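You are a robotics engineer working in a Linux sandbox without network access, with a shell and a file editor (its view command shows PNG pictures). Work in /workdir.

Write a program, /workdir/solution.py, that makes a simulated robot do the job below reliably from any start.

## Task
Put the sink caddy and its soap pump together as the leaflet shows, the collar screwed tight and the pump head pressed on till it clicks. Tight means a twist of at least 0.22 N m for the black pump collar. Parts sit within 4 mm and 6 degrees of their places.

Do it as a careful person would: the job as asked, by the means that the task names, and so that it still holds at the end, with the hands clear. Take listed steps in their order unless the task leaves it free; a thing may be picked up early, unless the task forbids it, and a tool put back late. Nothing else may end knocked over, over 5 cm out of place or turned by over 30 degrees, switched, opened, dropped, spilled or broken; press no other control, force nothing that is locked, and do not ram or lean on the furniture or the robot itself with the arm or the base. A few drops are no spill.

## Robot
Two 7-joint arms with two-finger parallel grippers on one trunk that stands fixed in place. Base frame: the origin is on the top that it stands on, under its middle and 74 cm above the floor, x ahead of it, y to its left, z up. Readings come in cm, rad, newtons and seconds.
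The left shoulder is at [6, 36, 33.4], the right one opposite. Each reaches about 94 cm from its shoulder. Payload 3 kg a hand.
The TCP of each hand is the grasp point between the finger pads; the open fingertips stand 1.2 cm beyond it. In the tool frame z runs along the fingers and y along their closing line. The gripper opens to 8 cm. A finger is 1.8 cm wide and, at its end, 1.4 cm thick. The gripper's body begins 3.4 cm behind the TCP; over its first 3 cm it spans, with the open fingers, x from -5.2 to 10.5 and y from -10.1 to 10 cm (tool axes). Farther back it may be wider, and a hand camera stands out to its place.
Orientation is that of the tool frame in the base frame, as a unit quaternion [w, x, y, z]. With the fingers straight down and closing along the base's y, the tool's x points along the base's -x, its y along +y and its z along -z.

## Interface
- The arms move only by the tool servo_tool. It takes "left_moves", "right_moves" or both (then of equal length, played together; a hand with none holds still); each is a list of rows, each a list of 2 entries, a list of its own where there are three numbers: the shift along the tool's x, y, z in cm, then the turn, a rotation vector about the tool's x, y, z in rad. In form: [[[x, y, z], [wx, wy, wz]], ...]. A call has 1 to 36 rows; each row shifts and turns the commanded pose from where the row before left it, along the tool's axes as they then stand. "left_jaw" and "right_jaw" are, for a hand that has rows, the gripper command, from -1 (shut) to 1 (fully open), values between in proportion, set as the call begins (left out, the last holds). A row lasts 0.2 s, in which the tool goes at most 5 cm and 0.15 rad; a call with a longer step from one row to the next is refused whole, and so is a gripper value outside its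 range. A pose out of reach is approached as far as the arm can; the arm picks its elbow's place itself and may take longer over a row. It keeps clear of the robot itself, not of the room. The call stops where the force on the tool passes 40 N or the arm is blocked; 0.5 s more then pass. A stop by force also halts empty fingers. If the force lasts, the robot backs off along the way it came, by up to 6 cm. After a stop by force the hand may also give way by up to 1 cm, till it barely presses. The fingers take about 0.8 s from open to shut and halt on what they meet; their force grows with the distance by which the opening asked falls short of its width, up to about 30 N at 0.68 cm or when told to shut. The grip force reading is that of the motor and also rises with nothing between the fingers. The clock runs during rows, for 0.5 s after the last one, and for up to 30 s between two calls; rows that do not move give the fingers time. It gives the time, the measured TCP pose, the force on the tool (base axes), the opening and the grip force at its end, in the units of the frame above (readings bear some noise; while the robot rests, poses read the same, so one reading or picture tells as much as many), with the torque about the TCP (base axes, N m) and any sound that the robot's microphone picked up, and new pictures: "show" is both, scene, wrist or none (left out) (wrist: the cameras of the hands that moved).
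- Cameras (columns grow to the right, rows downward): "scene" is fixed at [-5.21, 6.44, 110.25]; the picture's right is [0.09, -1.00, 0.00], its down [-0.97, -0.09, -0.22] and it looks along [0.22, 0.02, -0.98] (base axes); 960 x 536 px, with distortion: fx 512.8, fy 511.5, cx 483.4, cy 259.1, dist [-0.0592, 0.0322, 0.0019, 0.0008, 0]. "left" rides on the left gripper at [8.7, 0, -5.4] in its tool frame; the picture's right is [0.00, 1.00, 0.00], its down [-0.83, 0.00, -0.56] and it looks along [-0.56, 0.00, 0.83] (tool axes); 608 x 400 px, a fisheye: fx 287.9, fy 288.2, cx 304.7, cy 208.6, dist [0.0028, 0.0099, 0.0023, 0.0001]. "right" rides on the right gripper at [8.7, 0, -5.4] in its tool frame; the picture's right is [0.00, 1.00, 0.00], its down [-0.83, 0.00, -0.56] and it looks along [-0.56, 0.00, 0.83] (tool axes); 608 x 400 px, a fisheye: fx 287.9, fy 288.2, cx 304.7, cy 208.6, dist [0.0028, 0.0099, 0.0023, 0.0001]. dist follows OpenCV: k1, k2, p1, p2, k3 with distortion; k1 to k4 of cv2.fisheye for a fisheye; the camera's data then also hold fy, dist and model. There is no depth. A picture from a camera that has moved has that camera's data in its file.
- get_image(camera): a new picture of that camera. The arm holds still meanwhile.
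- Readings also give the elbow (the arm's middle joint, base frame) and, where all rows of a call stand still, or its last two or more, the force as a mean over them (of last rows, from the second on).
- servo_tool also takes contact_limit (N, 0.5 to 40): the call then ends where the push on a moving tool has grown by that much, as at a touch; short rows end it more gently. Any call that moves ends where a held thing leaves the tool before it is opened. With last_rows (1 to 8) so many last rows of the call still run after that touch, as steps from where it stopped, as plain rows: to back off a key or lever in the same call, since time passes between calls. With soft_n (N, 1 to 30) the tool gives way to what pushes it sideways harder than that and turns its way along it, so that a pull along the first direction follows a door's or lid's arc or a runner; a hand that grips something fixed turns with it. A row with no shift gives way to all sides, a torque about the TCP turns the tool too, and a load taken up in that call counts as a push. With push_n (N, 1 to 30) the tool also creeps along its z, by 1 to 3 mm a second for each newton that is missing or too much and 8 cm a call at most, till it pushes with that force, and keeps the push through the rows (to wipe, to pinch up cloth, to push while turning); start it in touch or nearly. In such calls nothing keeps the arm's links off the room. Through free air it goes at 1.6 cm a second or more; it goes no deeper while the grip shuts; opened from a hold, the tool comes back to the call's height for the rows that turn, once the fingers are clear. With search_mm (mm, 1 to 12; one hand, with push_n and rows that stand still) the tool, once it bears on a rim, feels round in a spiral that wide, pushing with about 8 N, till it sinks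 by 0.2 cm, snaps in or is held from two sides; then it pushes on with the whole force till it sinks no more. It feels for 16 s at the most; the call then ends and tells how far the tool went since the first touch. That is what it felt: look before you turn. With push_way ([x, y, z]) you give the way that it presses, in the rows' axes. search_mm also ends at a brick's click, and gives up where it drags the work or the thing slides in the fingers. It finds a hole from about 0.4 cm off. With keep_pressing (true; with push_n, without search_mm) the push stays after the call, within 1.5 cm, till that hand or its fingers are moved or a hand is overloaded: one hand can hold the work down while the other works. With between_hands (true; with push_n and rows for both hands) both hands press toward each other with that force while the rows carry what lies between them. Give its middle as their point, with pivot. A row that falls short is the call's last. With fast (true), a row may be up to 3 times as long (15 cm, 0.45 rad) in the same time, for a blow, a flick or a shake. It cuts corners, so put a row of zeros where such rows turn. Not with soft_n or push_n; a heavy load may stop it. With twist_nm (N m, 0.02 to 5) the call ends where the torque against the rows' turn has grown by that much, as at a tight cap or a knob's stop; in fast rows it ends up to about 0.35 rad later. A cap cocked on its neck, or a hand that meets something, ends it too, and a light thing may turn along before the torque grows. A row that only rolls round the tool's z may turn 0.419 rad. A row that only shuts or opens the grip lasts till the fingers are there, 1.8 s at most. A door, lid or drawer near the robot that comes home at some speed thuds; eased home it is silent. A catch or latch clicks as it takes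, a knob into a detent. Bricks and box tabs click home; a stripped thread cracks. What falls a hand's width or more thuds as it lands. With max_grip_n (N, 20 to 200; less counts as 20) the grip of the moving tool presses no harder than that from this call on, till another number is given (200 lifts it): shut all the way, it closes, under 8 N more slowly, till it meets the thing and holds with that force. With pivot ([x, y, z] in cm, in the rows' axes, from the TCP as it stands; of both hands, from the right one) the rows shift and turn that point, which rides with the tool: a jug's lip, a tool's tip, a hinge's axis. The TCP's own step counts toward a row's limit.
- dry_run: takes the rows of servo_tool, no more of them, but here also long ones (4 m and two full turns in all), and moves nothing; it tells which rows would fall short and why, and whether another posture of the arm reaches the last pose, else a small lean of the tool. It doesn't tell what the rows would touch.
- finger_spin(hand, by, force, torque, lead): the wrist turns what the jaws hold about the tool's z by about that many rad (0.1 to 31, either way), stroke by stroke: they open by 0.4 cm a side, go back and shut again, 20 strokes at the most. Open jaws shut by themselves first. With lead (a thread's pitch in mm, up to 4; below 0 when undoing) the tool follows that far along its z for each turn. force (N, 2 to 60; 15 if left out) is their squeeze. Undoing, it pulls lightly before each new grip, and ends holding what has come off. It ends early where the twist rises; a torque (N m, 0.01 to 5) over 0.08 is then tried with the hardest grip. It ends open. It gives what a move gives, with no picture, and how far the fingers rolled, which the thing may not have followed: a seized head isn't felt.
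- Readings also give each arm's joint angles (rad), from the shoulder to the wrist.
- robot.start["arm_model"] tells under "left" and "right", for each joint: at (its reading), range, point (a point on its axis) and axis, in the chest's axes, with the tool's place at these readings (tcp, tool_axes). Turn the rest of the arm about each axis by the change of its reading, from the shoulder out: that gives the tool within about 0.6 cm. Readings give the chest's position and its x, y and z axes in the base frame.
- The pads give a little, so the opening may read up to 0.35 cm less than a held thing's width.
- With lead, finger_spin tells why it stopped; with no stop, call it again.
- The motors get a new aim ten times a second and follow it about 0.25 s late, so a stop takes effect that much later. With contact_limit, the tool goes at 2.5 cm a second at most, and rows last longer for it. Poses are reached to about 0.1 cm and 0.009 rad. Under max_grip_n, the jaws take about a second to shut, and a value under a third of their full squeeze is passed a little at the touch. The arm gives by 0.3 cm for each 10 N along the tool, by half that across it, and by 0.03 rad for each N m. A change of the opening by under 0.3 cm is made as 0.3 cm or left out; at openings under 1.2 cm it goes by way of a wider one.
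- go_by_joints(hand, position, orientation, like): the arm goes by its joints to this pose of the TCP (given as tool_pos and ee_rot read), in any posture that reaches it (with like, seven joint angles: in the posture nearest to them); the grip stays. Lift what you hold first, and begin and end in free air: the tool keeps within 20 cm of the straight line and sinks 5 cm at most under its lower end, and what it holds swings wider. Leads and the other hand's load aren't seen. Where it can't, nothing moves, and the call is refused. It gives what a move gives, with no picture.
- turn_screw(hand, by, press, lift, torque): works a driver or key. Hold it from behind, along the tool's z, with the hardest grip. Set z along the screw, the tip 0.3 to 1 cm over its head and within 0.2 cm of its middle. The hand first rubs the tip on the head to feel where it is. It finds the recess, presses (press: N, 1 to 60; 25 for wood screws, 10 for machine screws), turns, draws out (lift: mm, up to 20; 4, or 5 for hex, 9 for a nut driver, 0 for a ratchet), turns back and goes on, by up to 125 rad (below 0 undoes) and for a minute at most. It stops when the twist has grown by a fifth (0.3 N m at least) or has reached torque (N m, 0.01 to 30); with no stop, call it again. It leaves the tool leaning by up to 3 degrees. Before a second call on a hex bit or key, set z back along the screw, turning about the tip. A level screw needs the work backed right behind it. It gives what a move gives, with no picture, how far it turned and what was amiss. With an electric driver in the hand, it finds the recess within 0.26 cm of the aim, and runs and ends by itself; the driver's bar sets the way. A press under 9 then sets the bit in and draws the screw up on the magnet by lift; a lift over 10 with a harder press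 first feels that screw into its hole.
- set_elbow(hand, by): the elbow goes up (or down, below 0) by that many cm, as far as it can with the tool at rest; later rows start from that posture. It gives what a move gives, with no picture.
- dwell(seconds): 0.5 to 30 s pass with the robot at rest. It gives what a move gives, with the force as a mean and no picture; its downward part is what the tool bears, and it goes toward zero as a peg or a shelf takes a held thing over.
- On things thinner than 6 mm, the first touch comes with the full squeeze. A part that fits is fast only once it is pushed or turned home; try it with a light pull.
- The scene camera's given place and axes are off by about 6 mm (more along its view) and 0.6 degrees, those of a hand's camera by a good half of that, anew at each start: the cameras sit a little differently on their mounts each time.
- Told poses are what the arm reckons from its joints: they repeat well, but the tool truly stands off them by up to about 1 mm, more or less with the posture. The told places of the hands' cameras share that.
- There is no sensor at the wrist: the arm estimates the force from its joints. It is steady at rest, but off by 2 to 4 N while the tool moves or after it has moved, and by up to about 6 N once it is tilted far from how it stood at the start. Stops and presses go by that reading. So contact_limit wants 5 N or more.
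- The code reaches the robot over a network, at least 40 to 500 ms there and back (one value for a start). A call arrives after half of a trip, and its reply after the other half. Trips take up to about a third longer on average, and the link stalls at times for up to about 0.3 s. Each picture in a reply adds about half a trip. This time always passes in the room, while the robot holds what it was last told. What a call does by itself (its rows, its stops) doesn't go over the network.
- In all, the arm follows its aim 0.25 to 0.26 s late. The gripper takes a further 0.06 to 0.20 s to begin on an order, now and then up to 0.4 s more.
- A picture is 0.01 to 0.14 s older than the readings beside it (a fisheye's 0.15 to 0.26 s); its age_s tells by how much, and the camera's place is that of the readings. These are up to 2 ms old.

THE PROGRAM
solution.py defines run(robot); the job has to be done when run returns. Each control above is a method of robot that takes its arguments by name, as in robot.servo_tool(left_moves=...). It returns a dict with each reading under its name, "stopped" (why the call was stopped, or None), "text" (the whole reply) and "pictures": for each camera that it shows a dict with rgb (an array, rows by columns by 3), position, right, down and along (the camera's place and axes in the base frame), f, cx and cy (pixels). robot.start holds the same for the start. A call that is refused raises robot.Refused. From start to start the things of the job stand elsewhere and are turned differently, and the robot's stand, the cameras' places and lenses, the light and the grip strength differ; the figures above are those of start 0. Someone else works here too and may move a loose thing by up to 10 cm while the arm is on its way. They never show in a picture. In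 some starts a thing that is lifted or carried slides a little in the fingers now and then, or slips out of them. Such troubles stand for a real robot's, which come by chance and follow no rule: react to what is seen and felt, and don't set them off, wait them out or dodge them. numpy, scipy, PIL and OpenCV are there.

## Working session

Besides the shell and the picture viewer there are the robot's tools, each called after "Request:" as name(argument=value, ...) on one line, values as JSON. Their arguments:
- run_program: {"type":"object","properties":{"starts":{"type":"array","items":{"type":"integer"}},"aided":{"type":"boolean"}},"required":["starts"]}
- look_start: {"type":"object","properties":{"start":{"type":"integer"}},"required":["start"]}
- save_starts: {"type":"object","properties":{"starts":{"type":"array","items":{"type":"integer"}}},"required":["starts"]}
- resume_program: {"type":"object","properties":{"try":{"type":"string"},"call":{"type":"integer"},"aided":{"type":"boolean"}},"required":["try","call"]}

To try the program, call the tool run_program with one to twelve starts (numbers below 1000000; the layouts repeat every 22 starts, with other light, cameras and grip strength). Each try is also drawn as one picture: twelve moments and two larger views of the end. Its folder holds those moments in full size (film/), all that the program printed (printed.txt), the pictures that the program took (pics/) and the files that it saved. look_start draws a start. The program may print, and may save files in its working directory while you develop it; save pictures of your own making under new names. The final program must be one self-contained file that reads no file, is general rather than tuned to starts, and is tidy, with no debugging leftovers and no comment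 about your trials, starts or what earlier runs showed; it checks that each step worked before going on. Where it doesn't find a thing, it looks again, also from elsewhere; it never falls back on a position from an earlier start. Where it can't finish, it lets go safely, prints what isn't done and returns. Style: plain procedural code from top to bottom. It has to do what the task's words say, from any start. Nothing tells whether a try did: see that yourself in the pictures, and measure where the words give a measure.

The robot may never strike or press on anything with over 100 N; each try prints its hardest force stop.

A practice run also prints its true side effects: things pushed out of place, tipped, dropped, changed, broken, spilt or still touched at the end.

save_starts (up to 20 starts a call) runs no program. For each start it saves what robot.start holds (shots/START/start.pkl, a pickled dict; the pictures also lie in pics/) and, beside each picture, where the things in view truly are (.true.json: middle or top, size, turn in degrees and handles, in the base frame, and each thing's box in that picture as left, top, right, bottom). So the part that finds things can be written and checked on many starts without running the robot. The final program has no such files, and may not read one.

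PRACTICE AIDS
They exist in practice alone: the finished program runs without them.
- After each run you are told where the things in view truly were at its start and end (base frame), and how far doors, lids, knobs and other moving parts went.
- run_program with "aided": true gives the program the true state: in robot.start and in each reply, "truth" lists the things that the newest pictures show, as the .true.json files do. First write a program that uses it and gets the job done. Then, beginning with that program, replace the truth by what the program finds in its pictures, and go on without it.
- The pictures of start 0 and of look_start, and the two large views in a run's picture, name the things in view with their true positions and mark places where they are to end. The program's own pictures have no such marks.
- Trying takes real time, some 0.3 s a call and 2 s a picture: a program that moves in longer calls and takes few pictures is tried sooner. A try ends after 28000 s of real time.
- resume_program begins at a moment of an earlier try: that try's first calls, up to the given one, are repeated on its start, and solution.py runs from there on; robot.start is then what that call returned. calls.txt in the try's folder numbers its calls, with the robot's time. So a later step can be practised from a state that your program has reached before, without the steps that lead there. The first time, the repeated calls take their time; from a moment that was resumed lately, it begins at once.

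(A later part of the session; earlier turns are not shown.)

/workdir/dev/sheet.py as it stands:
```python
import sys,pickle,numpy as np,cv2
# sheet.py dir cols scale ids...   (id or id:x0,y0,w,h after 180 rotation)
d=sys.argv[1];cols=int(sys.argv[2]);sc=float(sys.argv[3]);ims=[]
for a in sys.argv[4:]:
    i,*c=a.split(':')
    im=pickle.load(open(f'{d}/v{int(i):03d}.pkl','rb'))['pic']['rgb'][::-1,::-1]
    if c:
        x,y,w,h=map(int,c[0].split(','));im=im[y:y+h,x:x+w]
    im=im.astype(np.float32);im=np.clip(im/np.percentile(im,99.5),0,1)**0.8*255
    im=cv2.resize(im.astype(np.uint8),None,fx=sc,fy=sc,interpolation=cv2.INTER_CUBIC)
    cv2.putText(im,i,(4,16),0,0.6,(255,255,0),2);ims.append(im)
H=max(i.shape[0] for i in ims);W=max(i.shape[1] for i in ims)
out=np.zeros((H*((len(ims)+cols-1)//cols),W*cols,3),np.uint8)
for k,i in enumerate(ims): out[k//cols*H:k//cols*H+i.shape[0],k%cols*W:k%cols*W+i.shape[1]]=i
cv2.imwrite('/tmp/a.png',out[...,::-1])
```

Request:
run_program(starts=[7,13,16], aided=true)

```text
start 7: the program ran to its end; ended at 578 s after 180 calls; force stops 0; side effects: none; picture: runs/007_start7/film.png
truly, at the start (base frame, cm): square soap bottle middle [40.9, 34.1, 6.6], turned 17.0 degrees; white pump barrel middle [45.3, 22.6, 6.7], turned -90.0 degrees; steel valve ball middle [50.2, 23.0, 1.5], turned 168.0 degrees; pump spring middle [40.1, 17.3, 1.1], turned 179.0 degrees; pump plunger middle [34.3, 39.9, 3.0], turned 79.0 degrees; square rail post middle [47.8, -21.9, 7.5], turned -2.0 degrees; square rail post middle [47.6, -28.3, 7.5], turned -2.0 degrees; steel cloth rail middle [36.3, -35.9, 2.7], turned -92.0 degrees; slatted drip grid middle [28.7, -23.1, 1.5], turned -178.0 degrees; scouring stone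 middle [17.0, -21.0, 1.3], turned -63.0 degrees; orange brush cup middle [38.0, -21.5, 2.9], turned 152.0 degrees; wooden palm brush middle [39.1, -29.1, 4.5], turned -92.0 degrees; black pump collar middle [20.1, 28.2, 1.4], turned 113.0 degrees; steel pump head middle [25.9, 43.5, 1.2], turned -2.0 degrees; caddy leaflet middle [63.5, 0.8, 13.3], turned -90.0 degrees; blue pump board middle [36.8, 29.8, 2.5], turned -90.0 degrees
truly, at the end (base frame, cm): square soap bottle middle [40.9, 34.1, 6.6], turned 17.0 degrees; white pump barrel middle [45.3, 22.6, 6.7], turned -90.0 degrees; steel valve ball middle [50.2, 23.0, 1.5], turned 168.0 degrees; pump spring middle [40.1, 17.3, 1.1], turned 179.0 degrees; pump plunger middle [34.3, 39.9, 3.0], turned 79.0 degrees; square rail post middle [47.8, -21.9, 7.5], turned -2.0 degrees; square rail post middle [47.6, -28.3, 7.5], turned -2.0 degrees; steel cloth rail middle [36.3, -35.9, 2.7], turned -92.0 degrees; slatted drip grid middle [28.7, -23.1, 1.5], turned -178.0 degrees; scouring stone middle [17.0, -21.0, 1.3], turned -63.0 degrees; orange brush cup middle [38.0, -21.5, 2.9], turned 152.0 degrees; wooden palm brush middle [39.1, -29.1, 4.5], turned -92.0 degrees; black pump collar middle [20.1, 28.2, 1.4], turned 113.0 degrees; steel pump head middle [25.9, 43.5, 1.2], turned -2.0 degrees; blue pump board middle [36.8, 29.8, 2.5], turned -90.0 degrees; blue caddy board middle [38.1, -27.8, 1.4], turned -92.0 degrees
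 -2.6] 4.0 415.6
snap 40 rail
rail (np.float64(20.072174428244224), -90, 15) dq 0.025 err [0.01 0.   0.05] [-0.8 -0.5  1.3  2.9  0.6  0.6  1.5] 8.2 423.9
snap 41 rail
rail (np.float64(20.072174428244224), 180, 10) dq 0.014 err [0.01 0.05 0.02] [ 0.  -0.1 -0.   2.8 -0.   0.7 -3.1] 9.2 433.2
snap 42 rail
cup (np.float64(14.8), 0, 15) dq 0.02 err [ 0.05 -0.01  0.03] [ 1.4  0.3 -1.   2.6 -2.6 -0.2 -3.3] 6.0 440.1
snap 43 cup
cup (np.float64(14.8), 120, 5) dq 0.021 err [-0.02  0.01  0.06] [-1.3  0.8  1.4  2.8 -1.2  0.7 -0.9] 75.8 479.5
snap 44 cup
cup (np.float64(14.8), -60, 15) dq 0.03 err [ 0.02 -0.05 -0.05] [-1.  -0.3  1.6  2.9 -0.   0.3  1.7] 5.8 486.4
snap 45 cup
cup (np.float64(14.8), 180, -10) dq 0.021 err [ 0.06 -0.05 -0.01] [ 1.3  0.3 -1.   2.5 -2.4 -0.3 -0.3] 6.3 494.3
snap 46 cup
grid (np.float64(15.946035985644327), 0, 5) dq 0.013 err [-0.03  0.    0.03] [ 1.6  0.2 -1.2  2.7 -2.6 -0.3 -3.3] 3.9 500.0
snap 47 grid
grid (np.float64(15.946035985644327), 90, 15) dq 0.01 err [-0.    0.    0.02] [-0.5  0.2  0.5  2.8 -2.5 -0.3  0.9] 8.1 509.7
snap 48 grid
grid (np.float64(15.946035985644327), -90, 0) dq 0.048 err [ 0.02  0.01 -0.01] [ 1.4  0.3 -1.   2.7 -2.5 -0.4 -1.8] 6.5 517.3
snap 49 grid
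grid (np.float64(15.946035985644327), 180, -10) dq 0.064 err [ 0.01  0.03 -0.03] [ 2.   0.2 -1.6  2.8 -2.3 -0.2 -0.4] 3.5 520.9
snap 50 grid
brush (np.float64(15.349029710229516), 0, -5) dq 0.013 err [-0.02 -0.01 -0.04] [ 0.2 -0.1 -0.   2.8  0.   0.5  0.2] 9.3 528.8
snap 51 brush
brush (np.float64(15.349029710229516), 90, 15) dq 0.035 err [-0.   -0.02 -0.05] [ 0.2 -0.1 -0.   2.9  0.7  0.4 -2.1] 4.8 534.5
snap 52 brush
brush (np.float64(15.349029710229516), -90, 15) dq 0.009 err [ 0.06  0.   -0.01] [-1.  -0.5  1.5  2.8  0.5  0.5  1.6] 9.5 544.4
snap 53 brush
brush (np.float64(15.349029710229516), 180, -10) dq 0.005 err [-0.07 -0.05  0.  ] [-0.5  0.2  0.9  2.6  2.5 -0.4  1. ] 10.1 553.0
snap 54 brush
stone (np.float64(15.089077532209252), 0, -5) dq 0.006 err [0.03 0.02 0.03] [-0.4  0.3  1.4  2.9  2.4 -0.4 -1.4] 7.5 559.2
snap 55 stone
stone (np.float64(15.089077532209252), 90, -5) dq 0.022 err [-0.   -0.04 -0.04] [ 0.1  0.2  1.1  2.8  2.5 -0.4 -2.9] 3.5 562.5
snap 56 stone
stone (np.float64(15.089077532209252), -90, 15) dq 0.023 err [-0.03  0.04 -0.02] [ 0.7  0.3  0.6  2.7  2.6 -0.5  0.2] 5.4 568.2
snap 57 stone
stone (np.float64(15.089077532209252), 180, 10) dq 0.036 err [ 0.05  0.01 -0.02] [-0.3  0.4  1.3  2.8  2.6 -0.4  1.5] 3.9 571.5
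snap 58 stone
1798278240.4477317

start 13: the program ran to its end; ended at 526 s after 183 calls; force stops 2, the hardest at 45 N; side effects: none; picture: runs/007_start13/film.png
truly, at the start (base frame, cm): square soap bottle middle [41.5, 28.7, 6.6], turned 52.0 degrees; white pump barrel middle [45.3, 17.6, 6.7], turned -90.0 degrees; steel valve ball middle [49.3, 27.1, 1.5], turned 38.0 degrees; pump spring middle [26.6, 14.1, 1.9], turned 113.0 degrees; pump plunger middle [54.1, 23.1, 0.6], turned -90.0 degrees; square rail post middle [46.3, -27.0, 7.5], turned 0.0 degrees; square rail post middle [46.3, -33.4, 7.5], turned 0.0 degrees; steel cloth rail middle [35.2, -41.3, 2.7], turned -90.0 degrees; slatted drip grid middle [29.8, -49.2, 1.1], turned 145.0 degrees; scouring stone middle [25.6, -35.6, 2.1], turned -98.0 degrees; orange brush cup middle [45.6, -20.2, 2.6], turned 72.0 degrees; wooden palm brush middle [40.4, -31.5, 4.5], turned 55.0 degrees; black pump collar middle [26.3, 37.6, 1.9], turned -173.0 degrees; steel pump head middle [18.6, 24.0, 1.2], turned 133.0 degrees; caddy leaflet middle [61.8, -4.2, 13.3], turned -90.0 degrees; blue pump board middle [36.8, 24.8, 2.5], turned -90.0 degrees
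truly, at the end (base frame, cm): square soap bottle middle [41.5, 28.7, 6.6], turned 52.0 degrees; white pump barrel middle [45.3, 17.6, 6.7], turned -90.0 degrees; steel valve ball middle [49.3, 27.1, 1.5], turned 38.0 degrees; pump spring middle [26.6, 14.1, 1.9], turned 113.0 degrees; pump plunger middle [54.1, 23.1, 0.6], turned -90.0 degrees; square rail post middle [46.3, -27.0, 7.5], turned 0.0 degrees; square rail post middle [46.3, -33.4, 7.5], turned 0.0 degrees; steel cloth rail middle [35.2, -41.3, 2.7], turned -90.0 degrees; slatted drip grid middle [29.8, -49.2, 1.1], turned 145.0 degrees; scouring stone middle [25.6, -35.6, 2.1], turned -98.0 degrees; orange brush cup middle [48.0, -14.7, 2.1], turned 76.0 degrees; wooden palm brush middle [40.4, -31.5, 4.5], turned 55.0 degrees; black pump collar middle [26.3, 37.6, 1.9], turned -173.0 degrees; steel pump head middle [18.6, 24.0, 1.2], turned 133.0 degrees; blue caddy board middle [36.8, -33.2, 1.4], turned -90.0 degrees; blue pump board middle [36.8, 24.8, 2.5], turned -90.0 degrees
 0.8 -2.7] 3.4 359.1
snap 42 rail
rail (np.float64(20.072174428244224), -90, -15) dq 0.005 err [-0.01  0.02 -0.04] [-1.2 -0.5  1.1  2.9  1.   0.9  0.5] 3.9 364.9
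snap 43 rail
rail (np.float64(20.072174428244224), 180, 10) dq 0.022 err [-0.1   0.08 -0.04] [-2.   0.7  1.7  2.7 -1.   1.  -2.6] 13.6 375.4
snap 44 rail
cup (np.float64(14.8), -30, 15) dq 0.087 err [ 0.07 -0.03  0.01] [ 0.5  0.1 -0.1  2.7 -0.9  0.2  1.7] 53.1 409.2
snap 45 cup
cup (np.float64(14.8), 60, -5) dq 0.03 err [-0.02 -0.03  0.03] [ 0.4  0.2 -0.   2.6 -0.1  0.5 -0.5] 9.6 417.7
snap 46 cup
cup (np.float64(14.8), -90, 15) dq 0.01 err [ 0.01 -0.04 -0.02] [ 1.7  0.5 -1.1  2.5  0.5  0.6  1.8] 8.2 424.9
snap 47 cup
cup (np.float64(14.8), 150, -10) dq 0.028 err [-0.   -0.02 -0.02] [-1.   0.6  1.3  2.6 -1.3  0.7 -1.2] 22.9 442.7
snap 48 cup
grid (np.float64(15.946035985644327), 0, 5) dq 0.078 err [-0.09  0.05 -0.03] [-1.5  0.2  1.2  2.7  2.5 -0.3 -2.9] 22.2 459.8
snap 49 grid
grid (np.float64(15.946035985644327), 90, 15) dq 0.052 err [0.02 0.02 0.03] [-0.5 -0.1 -0.1  3.   0.5  0.5 -2.6] 3.3 463.8
snap 50 grid
TROUBLE grid the right arm was stopped (stopped (right hand): the force on the tool passed its limit at 40 N (the readings are from after the stop); the commanded pose is now the measured one)
TROUBLE grid the right arm was stopped (stopped (right hand): the force on the tool passed its limit at 45 N (the readings are from after the stop); the commanded pose is now the measured one)
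brush (np.float64(15.349029710229516), 0, -5) dq 0.047 err [-0.02  0.03 -0.06] [ 0.1 -0.1 -0.   2.8  0.   0.5  0.1] 8.2 478.3
snap 51 brush
brush (np.float64(15.349029710229516), 60, 15) dq 0.056 err [ 0.02  0.02 -0.04] [ 0.  -0.1  0.2  2.9  0.9  0.3 -1.8] 5.0 483.9
snap 52 brush
brush (np.float64(15.349029710229516), -120, -15) dq 0.024 err [-0.01  0.03 -0.01] [-0.2 -0.1  0.4  2.9  1.   0.3  1.3] 6.8 491.6
snap 53 brush
brush (np.float64(15.349029710229516), 180, -10) dq 0.01 err [0.01 0.06 0.07] [-0.6  0.2  0.9  2.6  2.5 -0.4  0.9] 5.6 497.6
snap 54 brush
stone (np.float64(15.089077532209252), 0, -5) dq 0.017 err [-0.02 -0.02 -0.04] [-1.1  0.3  1.3  2.8  2.5 -0.4 -2.3] 6.0 504.9
snap 55 stone
TROUBLE stone the right arm refused a move (it found no way there; nothing moved)
TROUBLE stone the right arm refused a move (it found no way there; nothing moved)
stone (np.float64(15.089077532209252), 180, 0) dq 0.038 err [-0.02 -0.03  0.02] [ 1.3  0.2 -1.5  2.9 -2.6 -0.3 -0.7] 2.1 519.6
snap 56 stone
1798278149.5478745

start 16: the program ran to its end; ended at 534 s after 177 calls; force stops 0; side effects: none; picture: runs/007_start16/film.png
truly, at the start (base frame, cm): square soap bottle middle [59.5, 29.3, 2.8], turned -6.0 degrees; white pump barrel middle [45.3, 22.6, 6.7], turned -90.0 degrees; steel valve ball middle [45.9, 29.2, 1.5], turned -28.0 degrees; pump spring middle [47.3, 17.0, 1.1], turned -166.0 degrees; pump plunger middle [45.2, 44.5, 0.6], turned 20.0 degrees; square rail post middle [46.3, -22.0, 7.5], turned 0.0 degrees; square rail post middle [46.3, -28.4, 7.5], turned 0.0 degrees; steel cloth rail middle [35.2, -36.3, 2.7], turned -90.0 degrees; slatted drip grid middle [28.8, -24.1, 1.5], turned 127.0 degrees; scouring stone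 middle [17.5, -20.5, 1.3], turned -141.0 degrees; orange brush cup middle [37.8, -21.4, 2.9], turned -90.0 degrees; wooden palm brush middle [41.1, -31.1, 4.5], turned -172.0 degrees; black pump collar middle [32.0, 40.8, 2.2], turned 134.0 degrees; steel pump head middle [19.7, 28.4, 1.2], turned -55.0 degrees; caddy leaflet middle [63.1, 2.8, 13.3], turned -91.0 degrees; blue caddy board middle [36.8, -28.2, 1.4], turned -90.0 degrees
truly, at the end (base frame, cm): square soap bottle middle [59.5, 29.3, 2.8], turned -6.0 degrees; white pump barrel middle [45.3, 22.6, 6.7], turned -90.0 degrees; steel valve ball middle [45.9, 29.2, 1.5], turned -28.0 degrees; pump spring middle [47.3, 17.0, 1.1], turned -166.0 degrees; pump plunger middle [45.2, 44.5, 0.6], turned 20.0 degrees; square rail post middle [46.3, -22.0, 7.5], turned 0.0 degrees; square rail post middle [46.3, -28.4, 7.5], turned 0.0 degrees; steel cloth rail middle [35.2, -36.3, 2.7], turned -90.0 degrees; slatted drip grid middle [28.8, -24.1, 1.5], turned 127.0 degrees; scouring stone middle [17.5, -20.5, 1.3], turned -141.0 degrees; orange brush cup middle [37.8, -21.4, 2.9], turned -90.0 degrees; wooden palm brush middle [41.1, -31.1, 4.5], turned -172.0 degrees; black pump collar middle [32.0, 40.8, 2.2], turned 134.0 degrees; steel pump head middle [19.7, 28.4, 1.2], turned -55.0 degrees; blue pump board middle [36.8, 29.8, 2.5], turned -90.0 degrees; blue caddy board middle [36.8, -28.2, 1.4], turned -90.0 degrees
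.02 -0.  ] [-1.2 -0.5  1.1  2.9  1.   0.8 -2.6] 3.1 360.6
snap 41 rail
rail (np.float64(20.072174428244224), -90, 15) dq 0.03 err [ 0.06 -0.01 -0.02] [-0.7 -0.6  1.3  3.   0.7  0.6  1.5] 6.3 369.4
snap 42 rail
rail (np.float64(20.072174428244224), 180, 10) dq 0.013 err [-0.   -0.01 -0.01] [ 0.  -0.1 -0.   2.8 -0.   0.6 -3.1] 8.0 379.9
snap 43 rail
cup (np.float64(14.8), 0, 15) dq 0.064 err [-0.03  0.04  0.01] [ 1.4  0.3 -1.   2.6 -2.5 -0.2 -3.3] 5.3 387.0
snap 44 cup
cup (np.float64(14.8), 120, -5) dq 0.017 err [-0.05  0.   -0.02] [-1.2  0.6  1.5  2.8 -1.2  0.7 -0.7] 44.7 416.0
snap 45 cup
cup (np.float64(14.8), -60, 15) dq 0.043 err [0.   0.02 0.01] [-0.9 -0.3  1.6  2.9  0.   0.3  1.7] 7.0 422.8
snap 46 cup
TROUBLE cup the right arm refused a move (it found no way there; nothing moved)
grid (np.float64(15.946035985644327), 0, 5) dq 0.039 err [ 0.03  0.01 -0.02] [-0.2  0.1  1.   2.8  2.5 -0.3 -1.8] 9.1 436.9
snap 47 grid
grid (np.float64(15.946035985644327), 90, 15) dq 0.11 err [ 0.01 -0.03  0.01] [-0.5  0.2  0.5  2.8 -2.5 -0.3  0.9] 15.1 451.1
snap 48 grid
grid (np.float64(15.946035985644327), -90, 0) dq 0.024 err [-0.01  0.05 -0.05] [ 1.4  0.3 -1.   2.7 -2.5 -0.4 -1.8] 5.6 457.0
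snap 49 grid
grid (np.float64(15.946035985644327), 180, -10) dq 0.103 err [-0.03 -0.02 -0.02] [ 2.   0.2 -1.6  2.8 -2.4 -0.2 -0.4] 3.1 461.5
snap 50 grid
brush (np.float64(15.349029710229516), 0, -5) dq 0.033 err [ 0.04 -0.04 -0.  ] [ 0.1 -0.1 -0.   2.8  0.   0.5  0.1] 10.3 470.9
snap 51 brush
brush (np.float64(15.349029710229516), 90, 15) dq 0.104 err [0.01 0.   0.04] [ 0.2 -0.1 -0.1  2.8  0.6  0.4 -2.1] 4.8 477.3
snap 52 brush
brush (np.float64(15.349029710229516), -90, -15) dq 0.043 err [-0.02 -0.02  0.03] [ 0.1 -0.1 -0.   2.8  0.7  0.4  1. ] 7.8 485.4
snap 53 brush
brush (np.float64(15.349029710229516), 180, 0) dq 0.042 err [0.03 0.   0.01] [ 0.2 -0.1 -0.   2.9 -0.   0.4 -3. ] 20.2 503.0
snap 54 brush
stone (np.float64(15.089077532209252), 0, -5) dq 0.009 err [-0.03  0.01 -0.02] [-0.3  0.3  1.3  2.8  2.5 -0.4 -1.5] 13.1 514.4
snap 55 stone
stone (np.float64(15.089077532209252), 90, -5) dq 0.081 err [-0.01  0.04 -0.04] [ 0.1  0.2  1.2  2.8  2.4 -0.4 -2.8] 2.6 518.2
snap 56 stone
stone (np.float64(15.089077532209252), -90, 15) dq 0.012 err [-0.02 -0.03  0.01] [ 0.7  0.3  0.6  2.7  2.6 -0.5  0.2] 4.4 524.0
snap 57 stone
stone (np.float64(15.089077532209252), 180, 10) dq 0.032 err [ 0.02 -0.05  0.02] [-0.3  0.4  1.2  2.8  2.6 -0.4  1.5] 2.6 527.6
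snap 58 stone
1798278123.1647997
```

```bash
cd /workdir; for s in 7 13 16; do head -1 runs/007_start$s/printed.txt; grep -c snap runs/007_start$s/printed.txt; grep -E "TROUBLE|no view" runs/007_start$s/printed.txt | cut -c1-90; done
grep -n "TROUBLE grid" -B1 runs/007_start13/printed.txt | head -3; grep -E "^(15[0-9]|16[0-9]) " runs/007_start13/calls.txt | cut -c1-150 | tail -12;  python3 dev/sheet.py runs/007_start13 3 1 40 44 50
```

```text
1798277445.7440667
59
TROUBLE spring no free way for the left arm
TROUBLE plunger no free way for the left arm
TROUBLE collar the left arm refused a move (it found no way there; nothing moved)
TROUBLE collar the left arm refused a move (it found no way there; nothing moved)
TROUBLE head no free way for the left arm
1798277445.7539027
57
TROUBLE collar the left arm refused a move (it found no way there; nothing moved)
TROUBLE collar the left arm refused a move (it found no way there; nothing moved)
TROUBLE head the left arm refused a move (it found no way there; nothing moved)
TROUBLE grid the right arm was stopped (stopped (right hand): the force on the tool passed
TROUBLE grid the right arm was stopped (stopped (right hand): the force on the tool passed
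TROUBLE stone the right arm refused a move (it found no way there; nothing moved)
TROUBLE stone the right arm refused a move (it found no way there; nothing moved)
1798277445.6743777
59
TROUBLE spring no free way for the left arm
TROUBLE head the left arm refused a move (it found no way there; nothing moved)
TROUBLE head the left arm refused a move (it found no way there; nothing moved)
TROUBLE head the left arm refused a move (it found no way there; nothing moved)
TROUBLE cup the right arm refused a move (it found no way there; nothing moved)
106-snap 50 grid
107:TROUBLE grid the right arm was stopped (stopped (right hand): the force on the tool passed its limit at 40 N (the readings are from after the stop); the commanded pose is now the measured one)
108:TROUBLE grid the right arm was stopped (stopped (right hand): the force on the tool passed its limit at 45 N (the readings are from after the stop); the commanded pose is now the measured one)
158 475.9 s go_by_joints
159 478.3 s go_by_joints
160 478.4 s get_image
161 481.2 s go_by_joints
162 483.9 s go_by_joints
163 484.0 s get_image
164 487.3 s go_by_joints
165 491.6 s go_by_joints
166 491.7 s get_image
167 495.4 s go_by_joints
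168 497.6 s go_by_joints
169 497.7 s get_image
```

View /tmp/a.png

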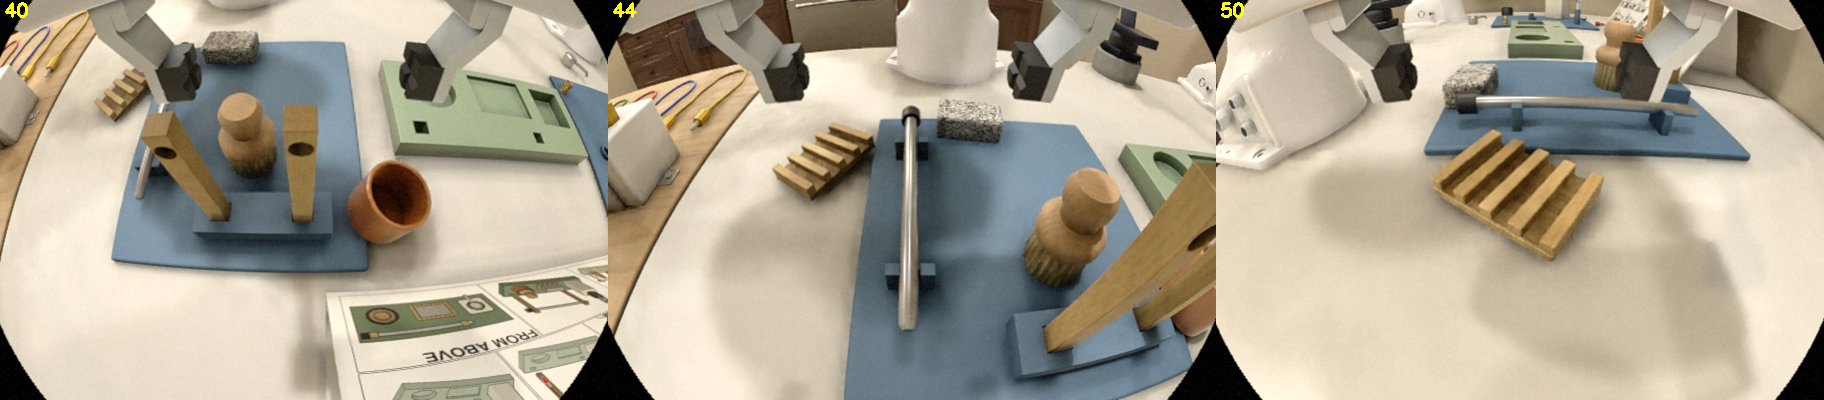

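```bash
cd /workdir && wc -l src/* dev/* && ls runs shots | head -80
```

```text
   73 src/10_geometry.py
   65 src/20_shapes.py
   81 src/22_models.py
   72 src/30_camera.py
  159 src/35_fit.py
  183 src/50_arm.py
  164 src/60_motion.py
   49 dev/base.py
    8 dev/build.py
   55 dev/collect.py
    5 dev/lib.py
   15 dev/sheet.py
  929 total
runs:
002_start1
004_start0
005_start15
006_start13
007_start13
007_start16
007_start7

shots:
0
1
10
11
12
13
14
15
16
17
18
19
2
20
21
22
23
24
25
26
27
28
29
3
30
31
32
33
34
35
36
37
38
39
4
5
6
7
8
9
```

```bash
cd /workdir && cat src/10_geometry.py src/20_shapes.py src/22_models.py src/30_camera.py
```

```text
from types import SimpleNamespace as Record

import cv2
import numpy as np
from scipy.sparse.csgraph import dijkstra
from scipy.spatial import cKDTree
from scipy.spatial.transform import Rotation

HANDS = ('left', 'right')
OTHER = {'left': 'right', 'right': 'left'}
X, Y, Z = np.eye(3)
DEG = np.pi / 180
world = Record()


class Trouble(Exception):
    """A step did not work out."""


# ---------------------------------------------------------------- poses (4 x 4, cm and rad)

def unit(v):
    return v / (np.linalg.norm(v, axis=-1, keepdims=True) + 1e-12)


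def shift(*xyz):
    pose = np.eye(4)
    pose[:3, 3] = np.ravel(xyz)
    return pose


def turn(vector):
    pose = np.eye(4)
    pose[:3, :3] = cv2.Rodrigues(np.asarray(vector, float))[0]
    return pose


def turn_about(point, vector):
    return shift(point) @ turn(vector) @ shift(-np.asarray(point, float))


def turn_of(pose):
    return Rotation.from_matrix(pose[..., :3, :3]).as_rotvec()


def angle_between(a, b):
    return np.arccos(np.clip(np.sum(unit(a) * unit(b), axis=-1), -1, 1))


def turn_between(a, b):
    """The shortest turn that takes direction a to direction b."""
    return unit(np.cross(a, b)) * angle_between(a, b)


def inverse(pose):
    return np.linalg.inv(pose)


def moved(pose, points):
    return np.asarray(points, float) @ pose[:3, :3].T + pose[:3, 3]


def blend(a, b, part):
    pose = a @ turn(turn_of(inverse(a) @ b) * part)
    pose[:3, 3] = a[:3, 3] + (b[:3, 3] - a[:3, 3]) * part
    return pose


def fingers_down(yaw=0.0, pitch=0.0):
    """Tool axes; with no yaw the camera is on the robot's side, and pitch swings the fingers away from it."""
    return turn(Z * yaw) @ turn(Y * (np.pi - pitch))


# ---------------------------------------------------------------- shapes of the things

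def pieces(length, step):
    return np.maximum(1, np.ceil(length / step)).astype(int)


def skin(rings, colour, step):
    """A surface through closed rings of points: its triangles, and samples of its edges and faces."""
    rings = np.asarray(rings, float)
    ahead = np.roll(rings, -1, axis=1)
    a, b, c, d = rings[:-1], ahead[:-1], ahead[1:], rings[1:]
    normal = unit(np.cross(c - a, d - b))
    start, end, one, two = (np.concatenate([u.reshape(-1, 3), v.reshape(-1, 3)]) for u, v in (
        (a[1:], a), (b[1:], d), (normal[:-1], np.roll(normal, 1, axis=1)), (normal[1:], normal)))
    length = np.linalg.norm(end - start, axis=1)
    count = pieces(length, step) * ((length > 1e-6) & (angle_between(one, two) > DEG))
    edge = np.repeat(np.arange(len(count)), count)
    along = (np.arange(len(edge)) - np.repeat(np.cumsum(count) - count, count) + 0.5)[:, None]
    span = (end - start)[edge] / count[edge, None]
    faces = []
    for p, q, r, s, n in zip(*(v.reshape(-1, 3) for v in (a, b, c, d, normal))):
        across = pieces(max(np.linalg.norm(q - p), np.linalg.norm(r - s)), step * 1.5)
        up = pieces(np.linalg.norm(s - p), step * 1.5)
        u, v = (g.reshape(-1, 1) for g in np.meshgrid((np.arange(across) + 0.5) / across, (np.arange(up) + 0.5) / up))
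        spot = (p + (q - p) * u) * (1 - v) + (s + (r - s) * u) * v
        area = np.linalg.norm(np.cross(r - p, s - q)) / 2 / len(spot)
        faces.append(np.hstack([spot, np.tile([*n, area, COLOURS.index(colour)], (len(spot), 1))]))
    triangles = np.concatenate([np.stack(t, axis=2).reshape(-1, 3, 3) for t in ((a, b, c), (a, c, d))])
    size = np.linalg.norm(np.cross(triangles[:, 1] - triangles[:, 0], triangles[:, 2] - triangles[:, 0]), axis=1)
    return Record(triangles=triangles[size > 1e-8], faces=np.concatenate(faces),
                  edges=np.stack([start[edge] + span * along, span, one[edge], two[edge]], axis=1))


def lathe(profile, colour, step, at=np.eye(4)):
    """A round body from (radius, height) pairs that run out, up and in again."""
    sides = 32 if step < 0.35 else 16
    angle = (np.arange(sides) + 0.5) * 2 * np.pi / sides
    rings = [np.stack([r * np.cos(angle), r * np.sin(angle), np.full(sides, z)], axis=1) for r, z in profile]
    return skin(moved(at, rings), colour, step)


def prism(levels, colour, step, at=np.eye(4)):
    """A body from (half length, half width, corner radius, height) levels."""
    rings = []
    for x, y, r, z in levels:
        arc = np.linspace(0, np.pi / 2, 4) if any(level[2] for level in levels) else [0.0]
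        rings.append([[sx * (x - r) + r * np.cos(k * np.pi / 2 + t), sy * (y - r) + r * np.sin(k * np.pi / 2 + t), z]
                      for k, (sx, sy) in enumerate(((1, 1), (-1, 1), (-1, -1), (1, -1))) for t in arc])
    return skin(moved(at, rings), colour, step)


def block(x, y, low, high, colour, step, at=np.eye(4)):
    return prism([(0, 0, 0, low), (x, y, 0, low), (x, y, 0, high), (0, 0, 0, high)], colour, step, at)


def joined(*parts):
    shape = Record(**{key: np.concatenate([getattr(p, key) for p in parts]) for key in ('triangles', 'faces', 'edges')})
    shape.sharp = angle_between(shape.edges[:, 2], shape.edges[:, 3]) > 40 * DEG
    points = np.concatenate([shape.triangles.reshape(-1, 3), shape.edges[:, 0], shape.faces[:, :3]])
    shape.cloud = points[np.unique(np.round(points / 0.25), axis=0, return_index=True)[1]]
    shape.middle = (points.min(axis=0) + points.max(axis=0)) / 2
    shape.radius = np.linalg.norm(points - shape.middle, axis=1).max()
    return shape


COLOURS = ('pale', 'blue', 'green', 'orange', 'wood', 'gold', 'red', 'black', 'steel', 'stone')
BOARD_TOP, BASE_TOP = 0.8, 2.4
D = dict(by=9.8, bx=-1.7, bh=2.95, bz=0.8, gx=-1.8, gy=1.2, ghx=2.95, ghy=4.15, gz=1.4, cx=-1.8, cy=-8.4, cr=2.95, cz=1.0,
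         sx=3.8, sy1=4.8, sy2=-11.5, sh=0.76, sz=0.6, Bx=5.7, By=14.0, Bz=2.4,
         bw=2.8, bt=10.0, bc=0.4, nr=1.42, ni=1.12, nz=11.6,
         tr=0.35, tz=6.2, yr=1.07, fz0=10.2, fz1=10.45, fr=1.45, yi=0.82, yz=11.8,
         pr=0.75, pz=0.9, ps=0.42, ph=4.4, kr=1.85, kh=2.8, ki=0.5, hr=1.3, hh=2.4, hsr=0.38, hz=1.7, hl=4.0, hl2=4.9, hz2=1.2,
         oz=11.6, orr=0.6, rr=0.5, rl=18.6, rk=0.9, ur=2.8, ui=2.5, uh=4.2, uf=0.4, sw=0.37, sp=0.6,
         w1=2.05, wz1=2.4, w2=2.3, wz2=3.4, w3=1.1, wz3=4.6, w4=1.65, wz4=6.2, w5=1.1, wz5=7.3)


def make_shape(name, step):
    """The thing's shape, sampled about every step cm; it stands on z = 0."""
    d = Record(**D)
    if name == 'base':
        hollows = [prism([(x + 0.3, y + 0.3, 0, d.Bz), (x, y, 0, d.Bz), (x, y, 0, floor), (0, 0, 0, floor)], 'green', step, shift(cx, cy, 0))
                   for cx, cy, x, y, floor in ((d.bx, d.by, d.bh, d.bh, d.bz), (d.gx, d.gy, d.ghx, d.ghy, d.gz),
                                               (d.sx, d.sy1, d.sh, d.sh, d.sz), (d.sx, d.sy2, d.sh, d.sh, d.sz))]
        return joined(prism([(0, 0, 0, 0), (d.Bx, d.By, 0, 0), (d.Bx, d.By, 0, d.Bz), (d.Bx - 0.8, d.By - 0.8, 0, d.Bz)], 'green', step),
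                      lathe([(d.cr + 0.8, d.Bz), (d.cr, d.Bz), (d.cr, d.cz), (0, d.cz)], 'green', step, shift(d.cx, d.cy, 0)), *hollows)
    if name == 'bottle':
        return joined(prism([(0, 0, 0, 0), (d.bw - d.bc, d.bw - d.bc, 0.01, 0), (d.bw, d.bw, d.bc, d.bc), (d.bw, d.bw, d.bc, d.bt - d.bc),
                             (d.bw - 0.3 * d.bc, d.bw - 0.3 * d.bc, 0.7 * d.bc, d.bt - 0.3 * d.bc), (d.bw - d.bc, d.bw - d.bc, 0.01, d.bt), (0, 0, 0, d.bt)], 'pale', step),
                      lathe([(d.nr, d.bt), (d.nr, d.nz), (d.ni, d.nz), (d.ni, d.bt)], 'pale', step))
    if name == 'barrel':
        return joined(lathe([(0, 0), (d.tr, 0), (d.tr, d.tz), (d.yr, d.tz), (d.yr, d.fz0), (d.fr, d.fz0), (d.fr, d.fz1), (d.yr, d.fz1),
                             (d.yr, d.yz), (d.yi, d.yz), (d.yi, 7)], 'pale', step))
    if name == 'ball':
        return joined(lathe([(0.7 * np.sin(a), 0.7 - 0.7 * np.cos(a)) for a in np.linspace(0, np.pi, 13 if step < 0.35 else 7)], 'steel', step))
    if name == 'spring':
        return joined(lathe([(0, 0), (0.75, 0), (0.75, 2.2), (0, 2.2)], 'gold', step))
    if name == 'plunger':
        return joined(lathe([(0, 0), (d.pr, 0), (d.pr, d.pz), (0, d.pz)], 'red', step),
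                      lathe([(d.ps, d.pz), (d.ps, d.ph), (0, d.ph)], 'steel', step))
    if name == 'collar':
        return joined(lathe([(1.5, 2), (1.5, 0), (d.kr, 0), (d.kr, d.kh), (d.ki, d.kh), (d.ki, 2)], 'black', step))
    if name == 'head':
        return joined(lathe([(0, 0), (d.hr, 0), (d.hr, d.hh), (0, d.hh)], 'steel', step),
                      rod([-d.hr + 0.1, 0, d.hz], [-d.hl, 0, d.hz], d.hsr, 'steel', step),
                      rod([-d.hl, 0, d.hz], [-d.hl2, 0, d.hz2], d.hsr, 'steel', step))
    if name == 'post':
        return joined(block(0.7, 0.7, 0, 13, 'wood', step),
                      lathe([(0.69, 0.71), (d.orr, 0.71), (d.orr, -0.71), (0.69, -0.71)], 'wood', step, shift(0, 0, d.oz) @ turn(X * np.pi / 2)))
    if name == 'rail':
        return joined(lathe([(0, 0), (d.rr, 0), (d.rr, d.rl)], 'steel', step),
                      lathe([(0, d.rl), (d.rk, d.rl), (d.rk, 20.1), (0, 20.1)], 'black', step))
    if name == 'cup':
        return joined(lathe([(0, 0), (d.ur, 0), (d.ur, d.uh), (d.ui, d.uh), (d.ui, d.uf), (0, d.uf)], 'orange', step))
    if name == 'grid':
        return joined(block(2.8, 4.0, 0, d.sp, 'wood', step),
                      *[block(2.8, d.sw, d.sp, 1.4, 'wood', step, shift(0, y, 0)) for y in np.linspace(d.sw - 4, 4 - d.sw, 5)])
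    if name == 'brush':
        return joined(lathe([(0, 0), (d.w1, 0), (d.w1, d.wz1), (d.w2, d.wz1), (d.w2, d.wz2), (d.w3, d.wz3), (d.w4, d.wz4), (d.w5, d.wz5), (0, d.wz5)], 'wood', step))
    if name == 'stone':
        return joined(block(1.9, 3.1, 0, 2.6, 'stone', step))
    if name == 'pump board':
        return joined(block(13.8, 11.5, 0, BOARD_TOP, 'blue', step),
                      lathe([(0.75, 0.8), (0.75, 5), (0.5, 5), (0.5, 3)], 'blue', step, shift(8.5, -7.2, 0)))
    if name == 'caddy board':
        return joined(block(13.8, 11.5, 0, BOARD_TOP, 'blue', step), block(1.6, 5.2, 0.8, 2.6, 'blue', step, shift(9.5, 3, 0)))
    if name == 'leaflet':
        return joined(block(0.2, 21, 0, 32.7, 'pale', step, turn(Y * 0.63)))


def rod(start, end, radius, colour, step):
    length = np.linalg.norm(np.subtract(end, start))
    return lathe([(0, 0), (radius, 0), (radius, length), (0, length)], colour, step,
                 shift(start) @ turn(turn_between(Z, np.subtract(end, start))))


def make_thing(name, pose):
    kind = name.rstrip(' 12')
    if kind not in SHAPES:
        fine, rough = (0.5, 1.5) if kind in ('pump board', 'caddy board', 'leaflet') else (0.25, 0.6)
        SHAPES[kind] = make_shape(kind, fine), make_shape(kind, rough)
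    return Record(name=name, kind=kind, shape=SHAPES[kind][0], rough=SHAPES[kind][1], pose=pose, hand=None)


SHAPES = {}


# ---------------------------------------------------------------- cameras

def told_camera(picture):
    pose = shift(picture['position'])
    pose[:3, :3] = Rotation.from_matrix(np.stack([picture[k] for k in ('right', 'down', 'along')], axis=1)).as_matrix()
    return pose


def make_view(picture, hand=None):
    """A picture with its lens, its edges, and how both arms stood when it was taken."""
    view = Record(image=picture['rgb'].astype(np.float32), hand=hand, told=told_camera(picture), nudge=np.eye(4),
                  fisheye=picture.get('model') == 'fisheye', dist=np.asarray(picture['dist'], float),
                  focal=np.array([picture['f'], picture['fy']]), centre=np.array([picture['cx'], picture['cy']]),
                  tools={h: tool_now(h) for h in HANDS}, gaps={h: gap_now(h) for h in HANDS},
                  joints={h: joints_now(h) for h in HANDS}, strokes=None, colours=None)
    if hand:
        view.tools[hand] = view.told @ inverse(world.lenses[hand])
    smooth = cv2.GaussianBlur(view.image, (0, 0), 0.7)
    bands = smooth @ np.float32([[0.3, 0.9, 0.45], [0.5, -0.9, 0.45], [0.2, 0, -0.9]])
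    light = cv2.GaussianBlur(bands[..., 0], (0, 0), 2.5)[..., None] * 0.6 + 0.25 * np.percentile(bands[..., 0], 90)
    du, dv = (cv2.Scharr(bands, -1, k, 1 - k) / 32 / light for k in (1, 0))
    view.slopes = np.stack([(du * du).sum(axis=2), (du * dv).sum(axis=2), (dv * dv).sum(axis=2)], axis=2)
    view.grain = max(0.004, np.sqrt(np.percentile((view.slopes[..., 0] + view.slopes[..., 2])[40:-40, 80:-80], 35)))
    return view


def camera_pose(view):
    if view.hand is None:
        return view.told
    return view.tools[view.hand] @ view.nudge @ world.mounts[view.hand] @ world.lenses[view.hand]


def pixels(view, local):
    """Where points given in the camera's own axes fall in its picture."""
    x, y, z = local[..., 0], local[..., 1], local[..., 2]
    k = view.dist.astype(local.dtype)
    if view.fisheye:
        off = np.hypot(x, y) + 1e-9
        angle = np.arctan2(off, z)
        square = np.minimum(angle * angle, 2)
        scale = angle * (1 + square * (k[0] + square * (k[1] + square * (k[2] + square * k[3])))) / off
        u, v = x * scale, y * scale
    else:
        x, y = x / np.maximum(z, 1e-3), y / np.maximum(z, 1e-3)
        square = np.minimum(x * x + y * y, 3)
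        scale = 1 + square * (k[0] + square * (k[1] + square * k[4]))
        u = x * scale + 2 * k[2] * x * y + k[3] * (square + 2 * x * x)
        v = y * scale + k[2] * (square + 2 * y * y) + 2 * k[3] * x * y
    return np.stack([u, v], axis=-1) * view.focal.astype(local.dtype) + view.centre.astype(local.dtype)


def project(view, points):
    return pixels(view, moved(inverse(camera_pose(view)), points))


def in_picture(view, spots, border=3):
    height, width = view.image.shape[:2]
    u, v = spots[..., 0], spots[..., 1]
    inside = (u > border) & (u < width - 1 - border) & (v > border) & (v < height - 1 - border)
    if view.fisheye:
        inside &= (u - view.centre[0]) ** 2 + (v - view.centre[1]) ** 2 < (view.focal[0] * 1.04) ** 2
    return inside


def sample(image, spots):
    """The picture's values at places between its pixels."""
    flat = spots.reshape(-1, 2).astype(np.float32)
    padded = np.pad(flat, ((0, 512 - len(flat) % 512), (0, 0))).reshape(-1, 512, 2)
    values = cv2.remap(image, padded, None, cv2.INTER_LINEAR, borderMode=cv2.BORDER_REPLICATE)
    return values.reshape(-1, *image.shape[2:])[:len(flat)].reshape(*spots.shape[:-1], *image.shape[2:])
```

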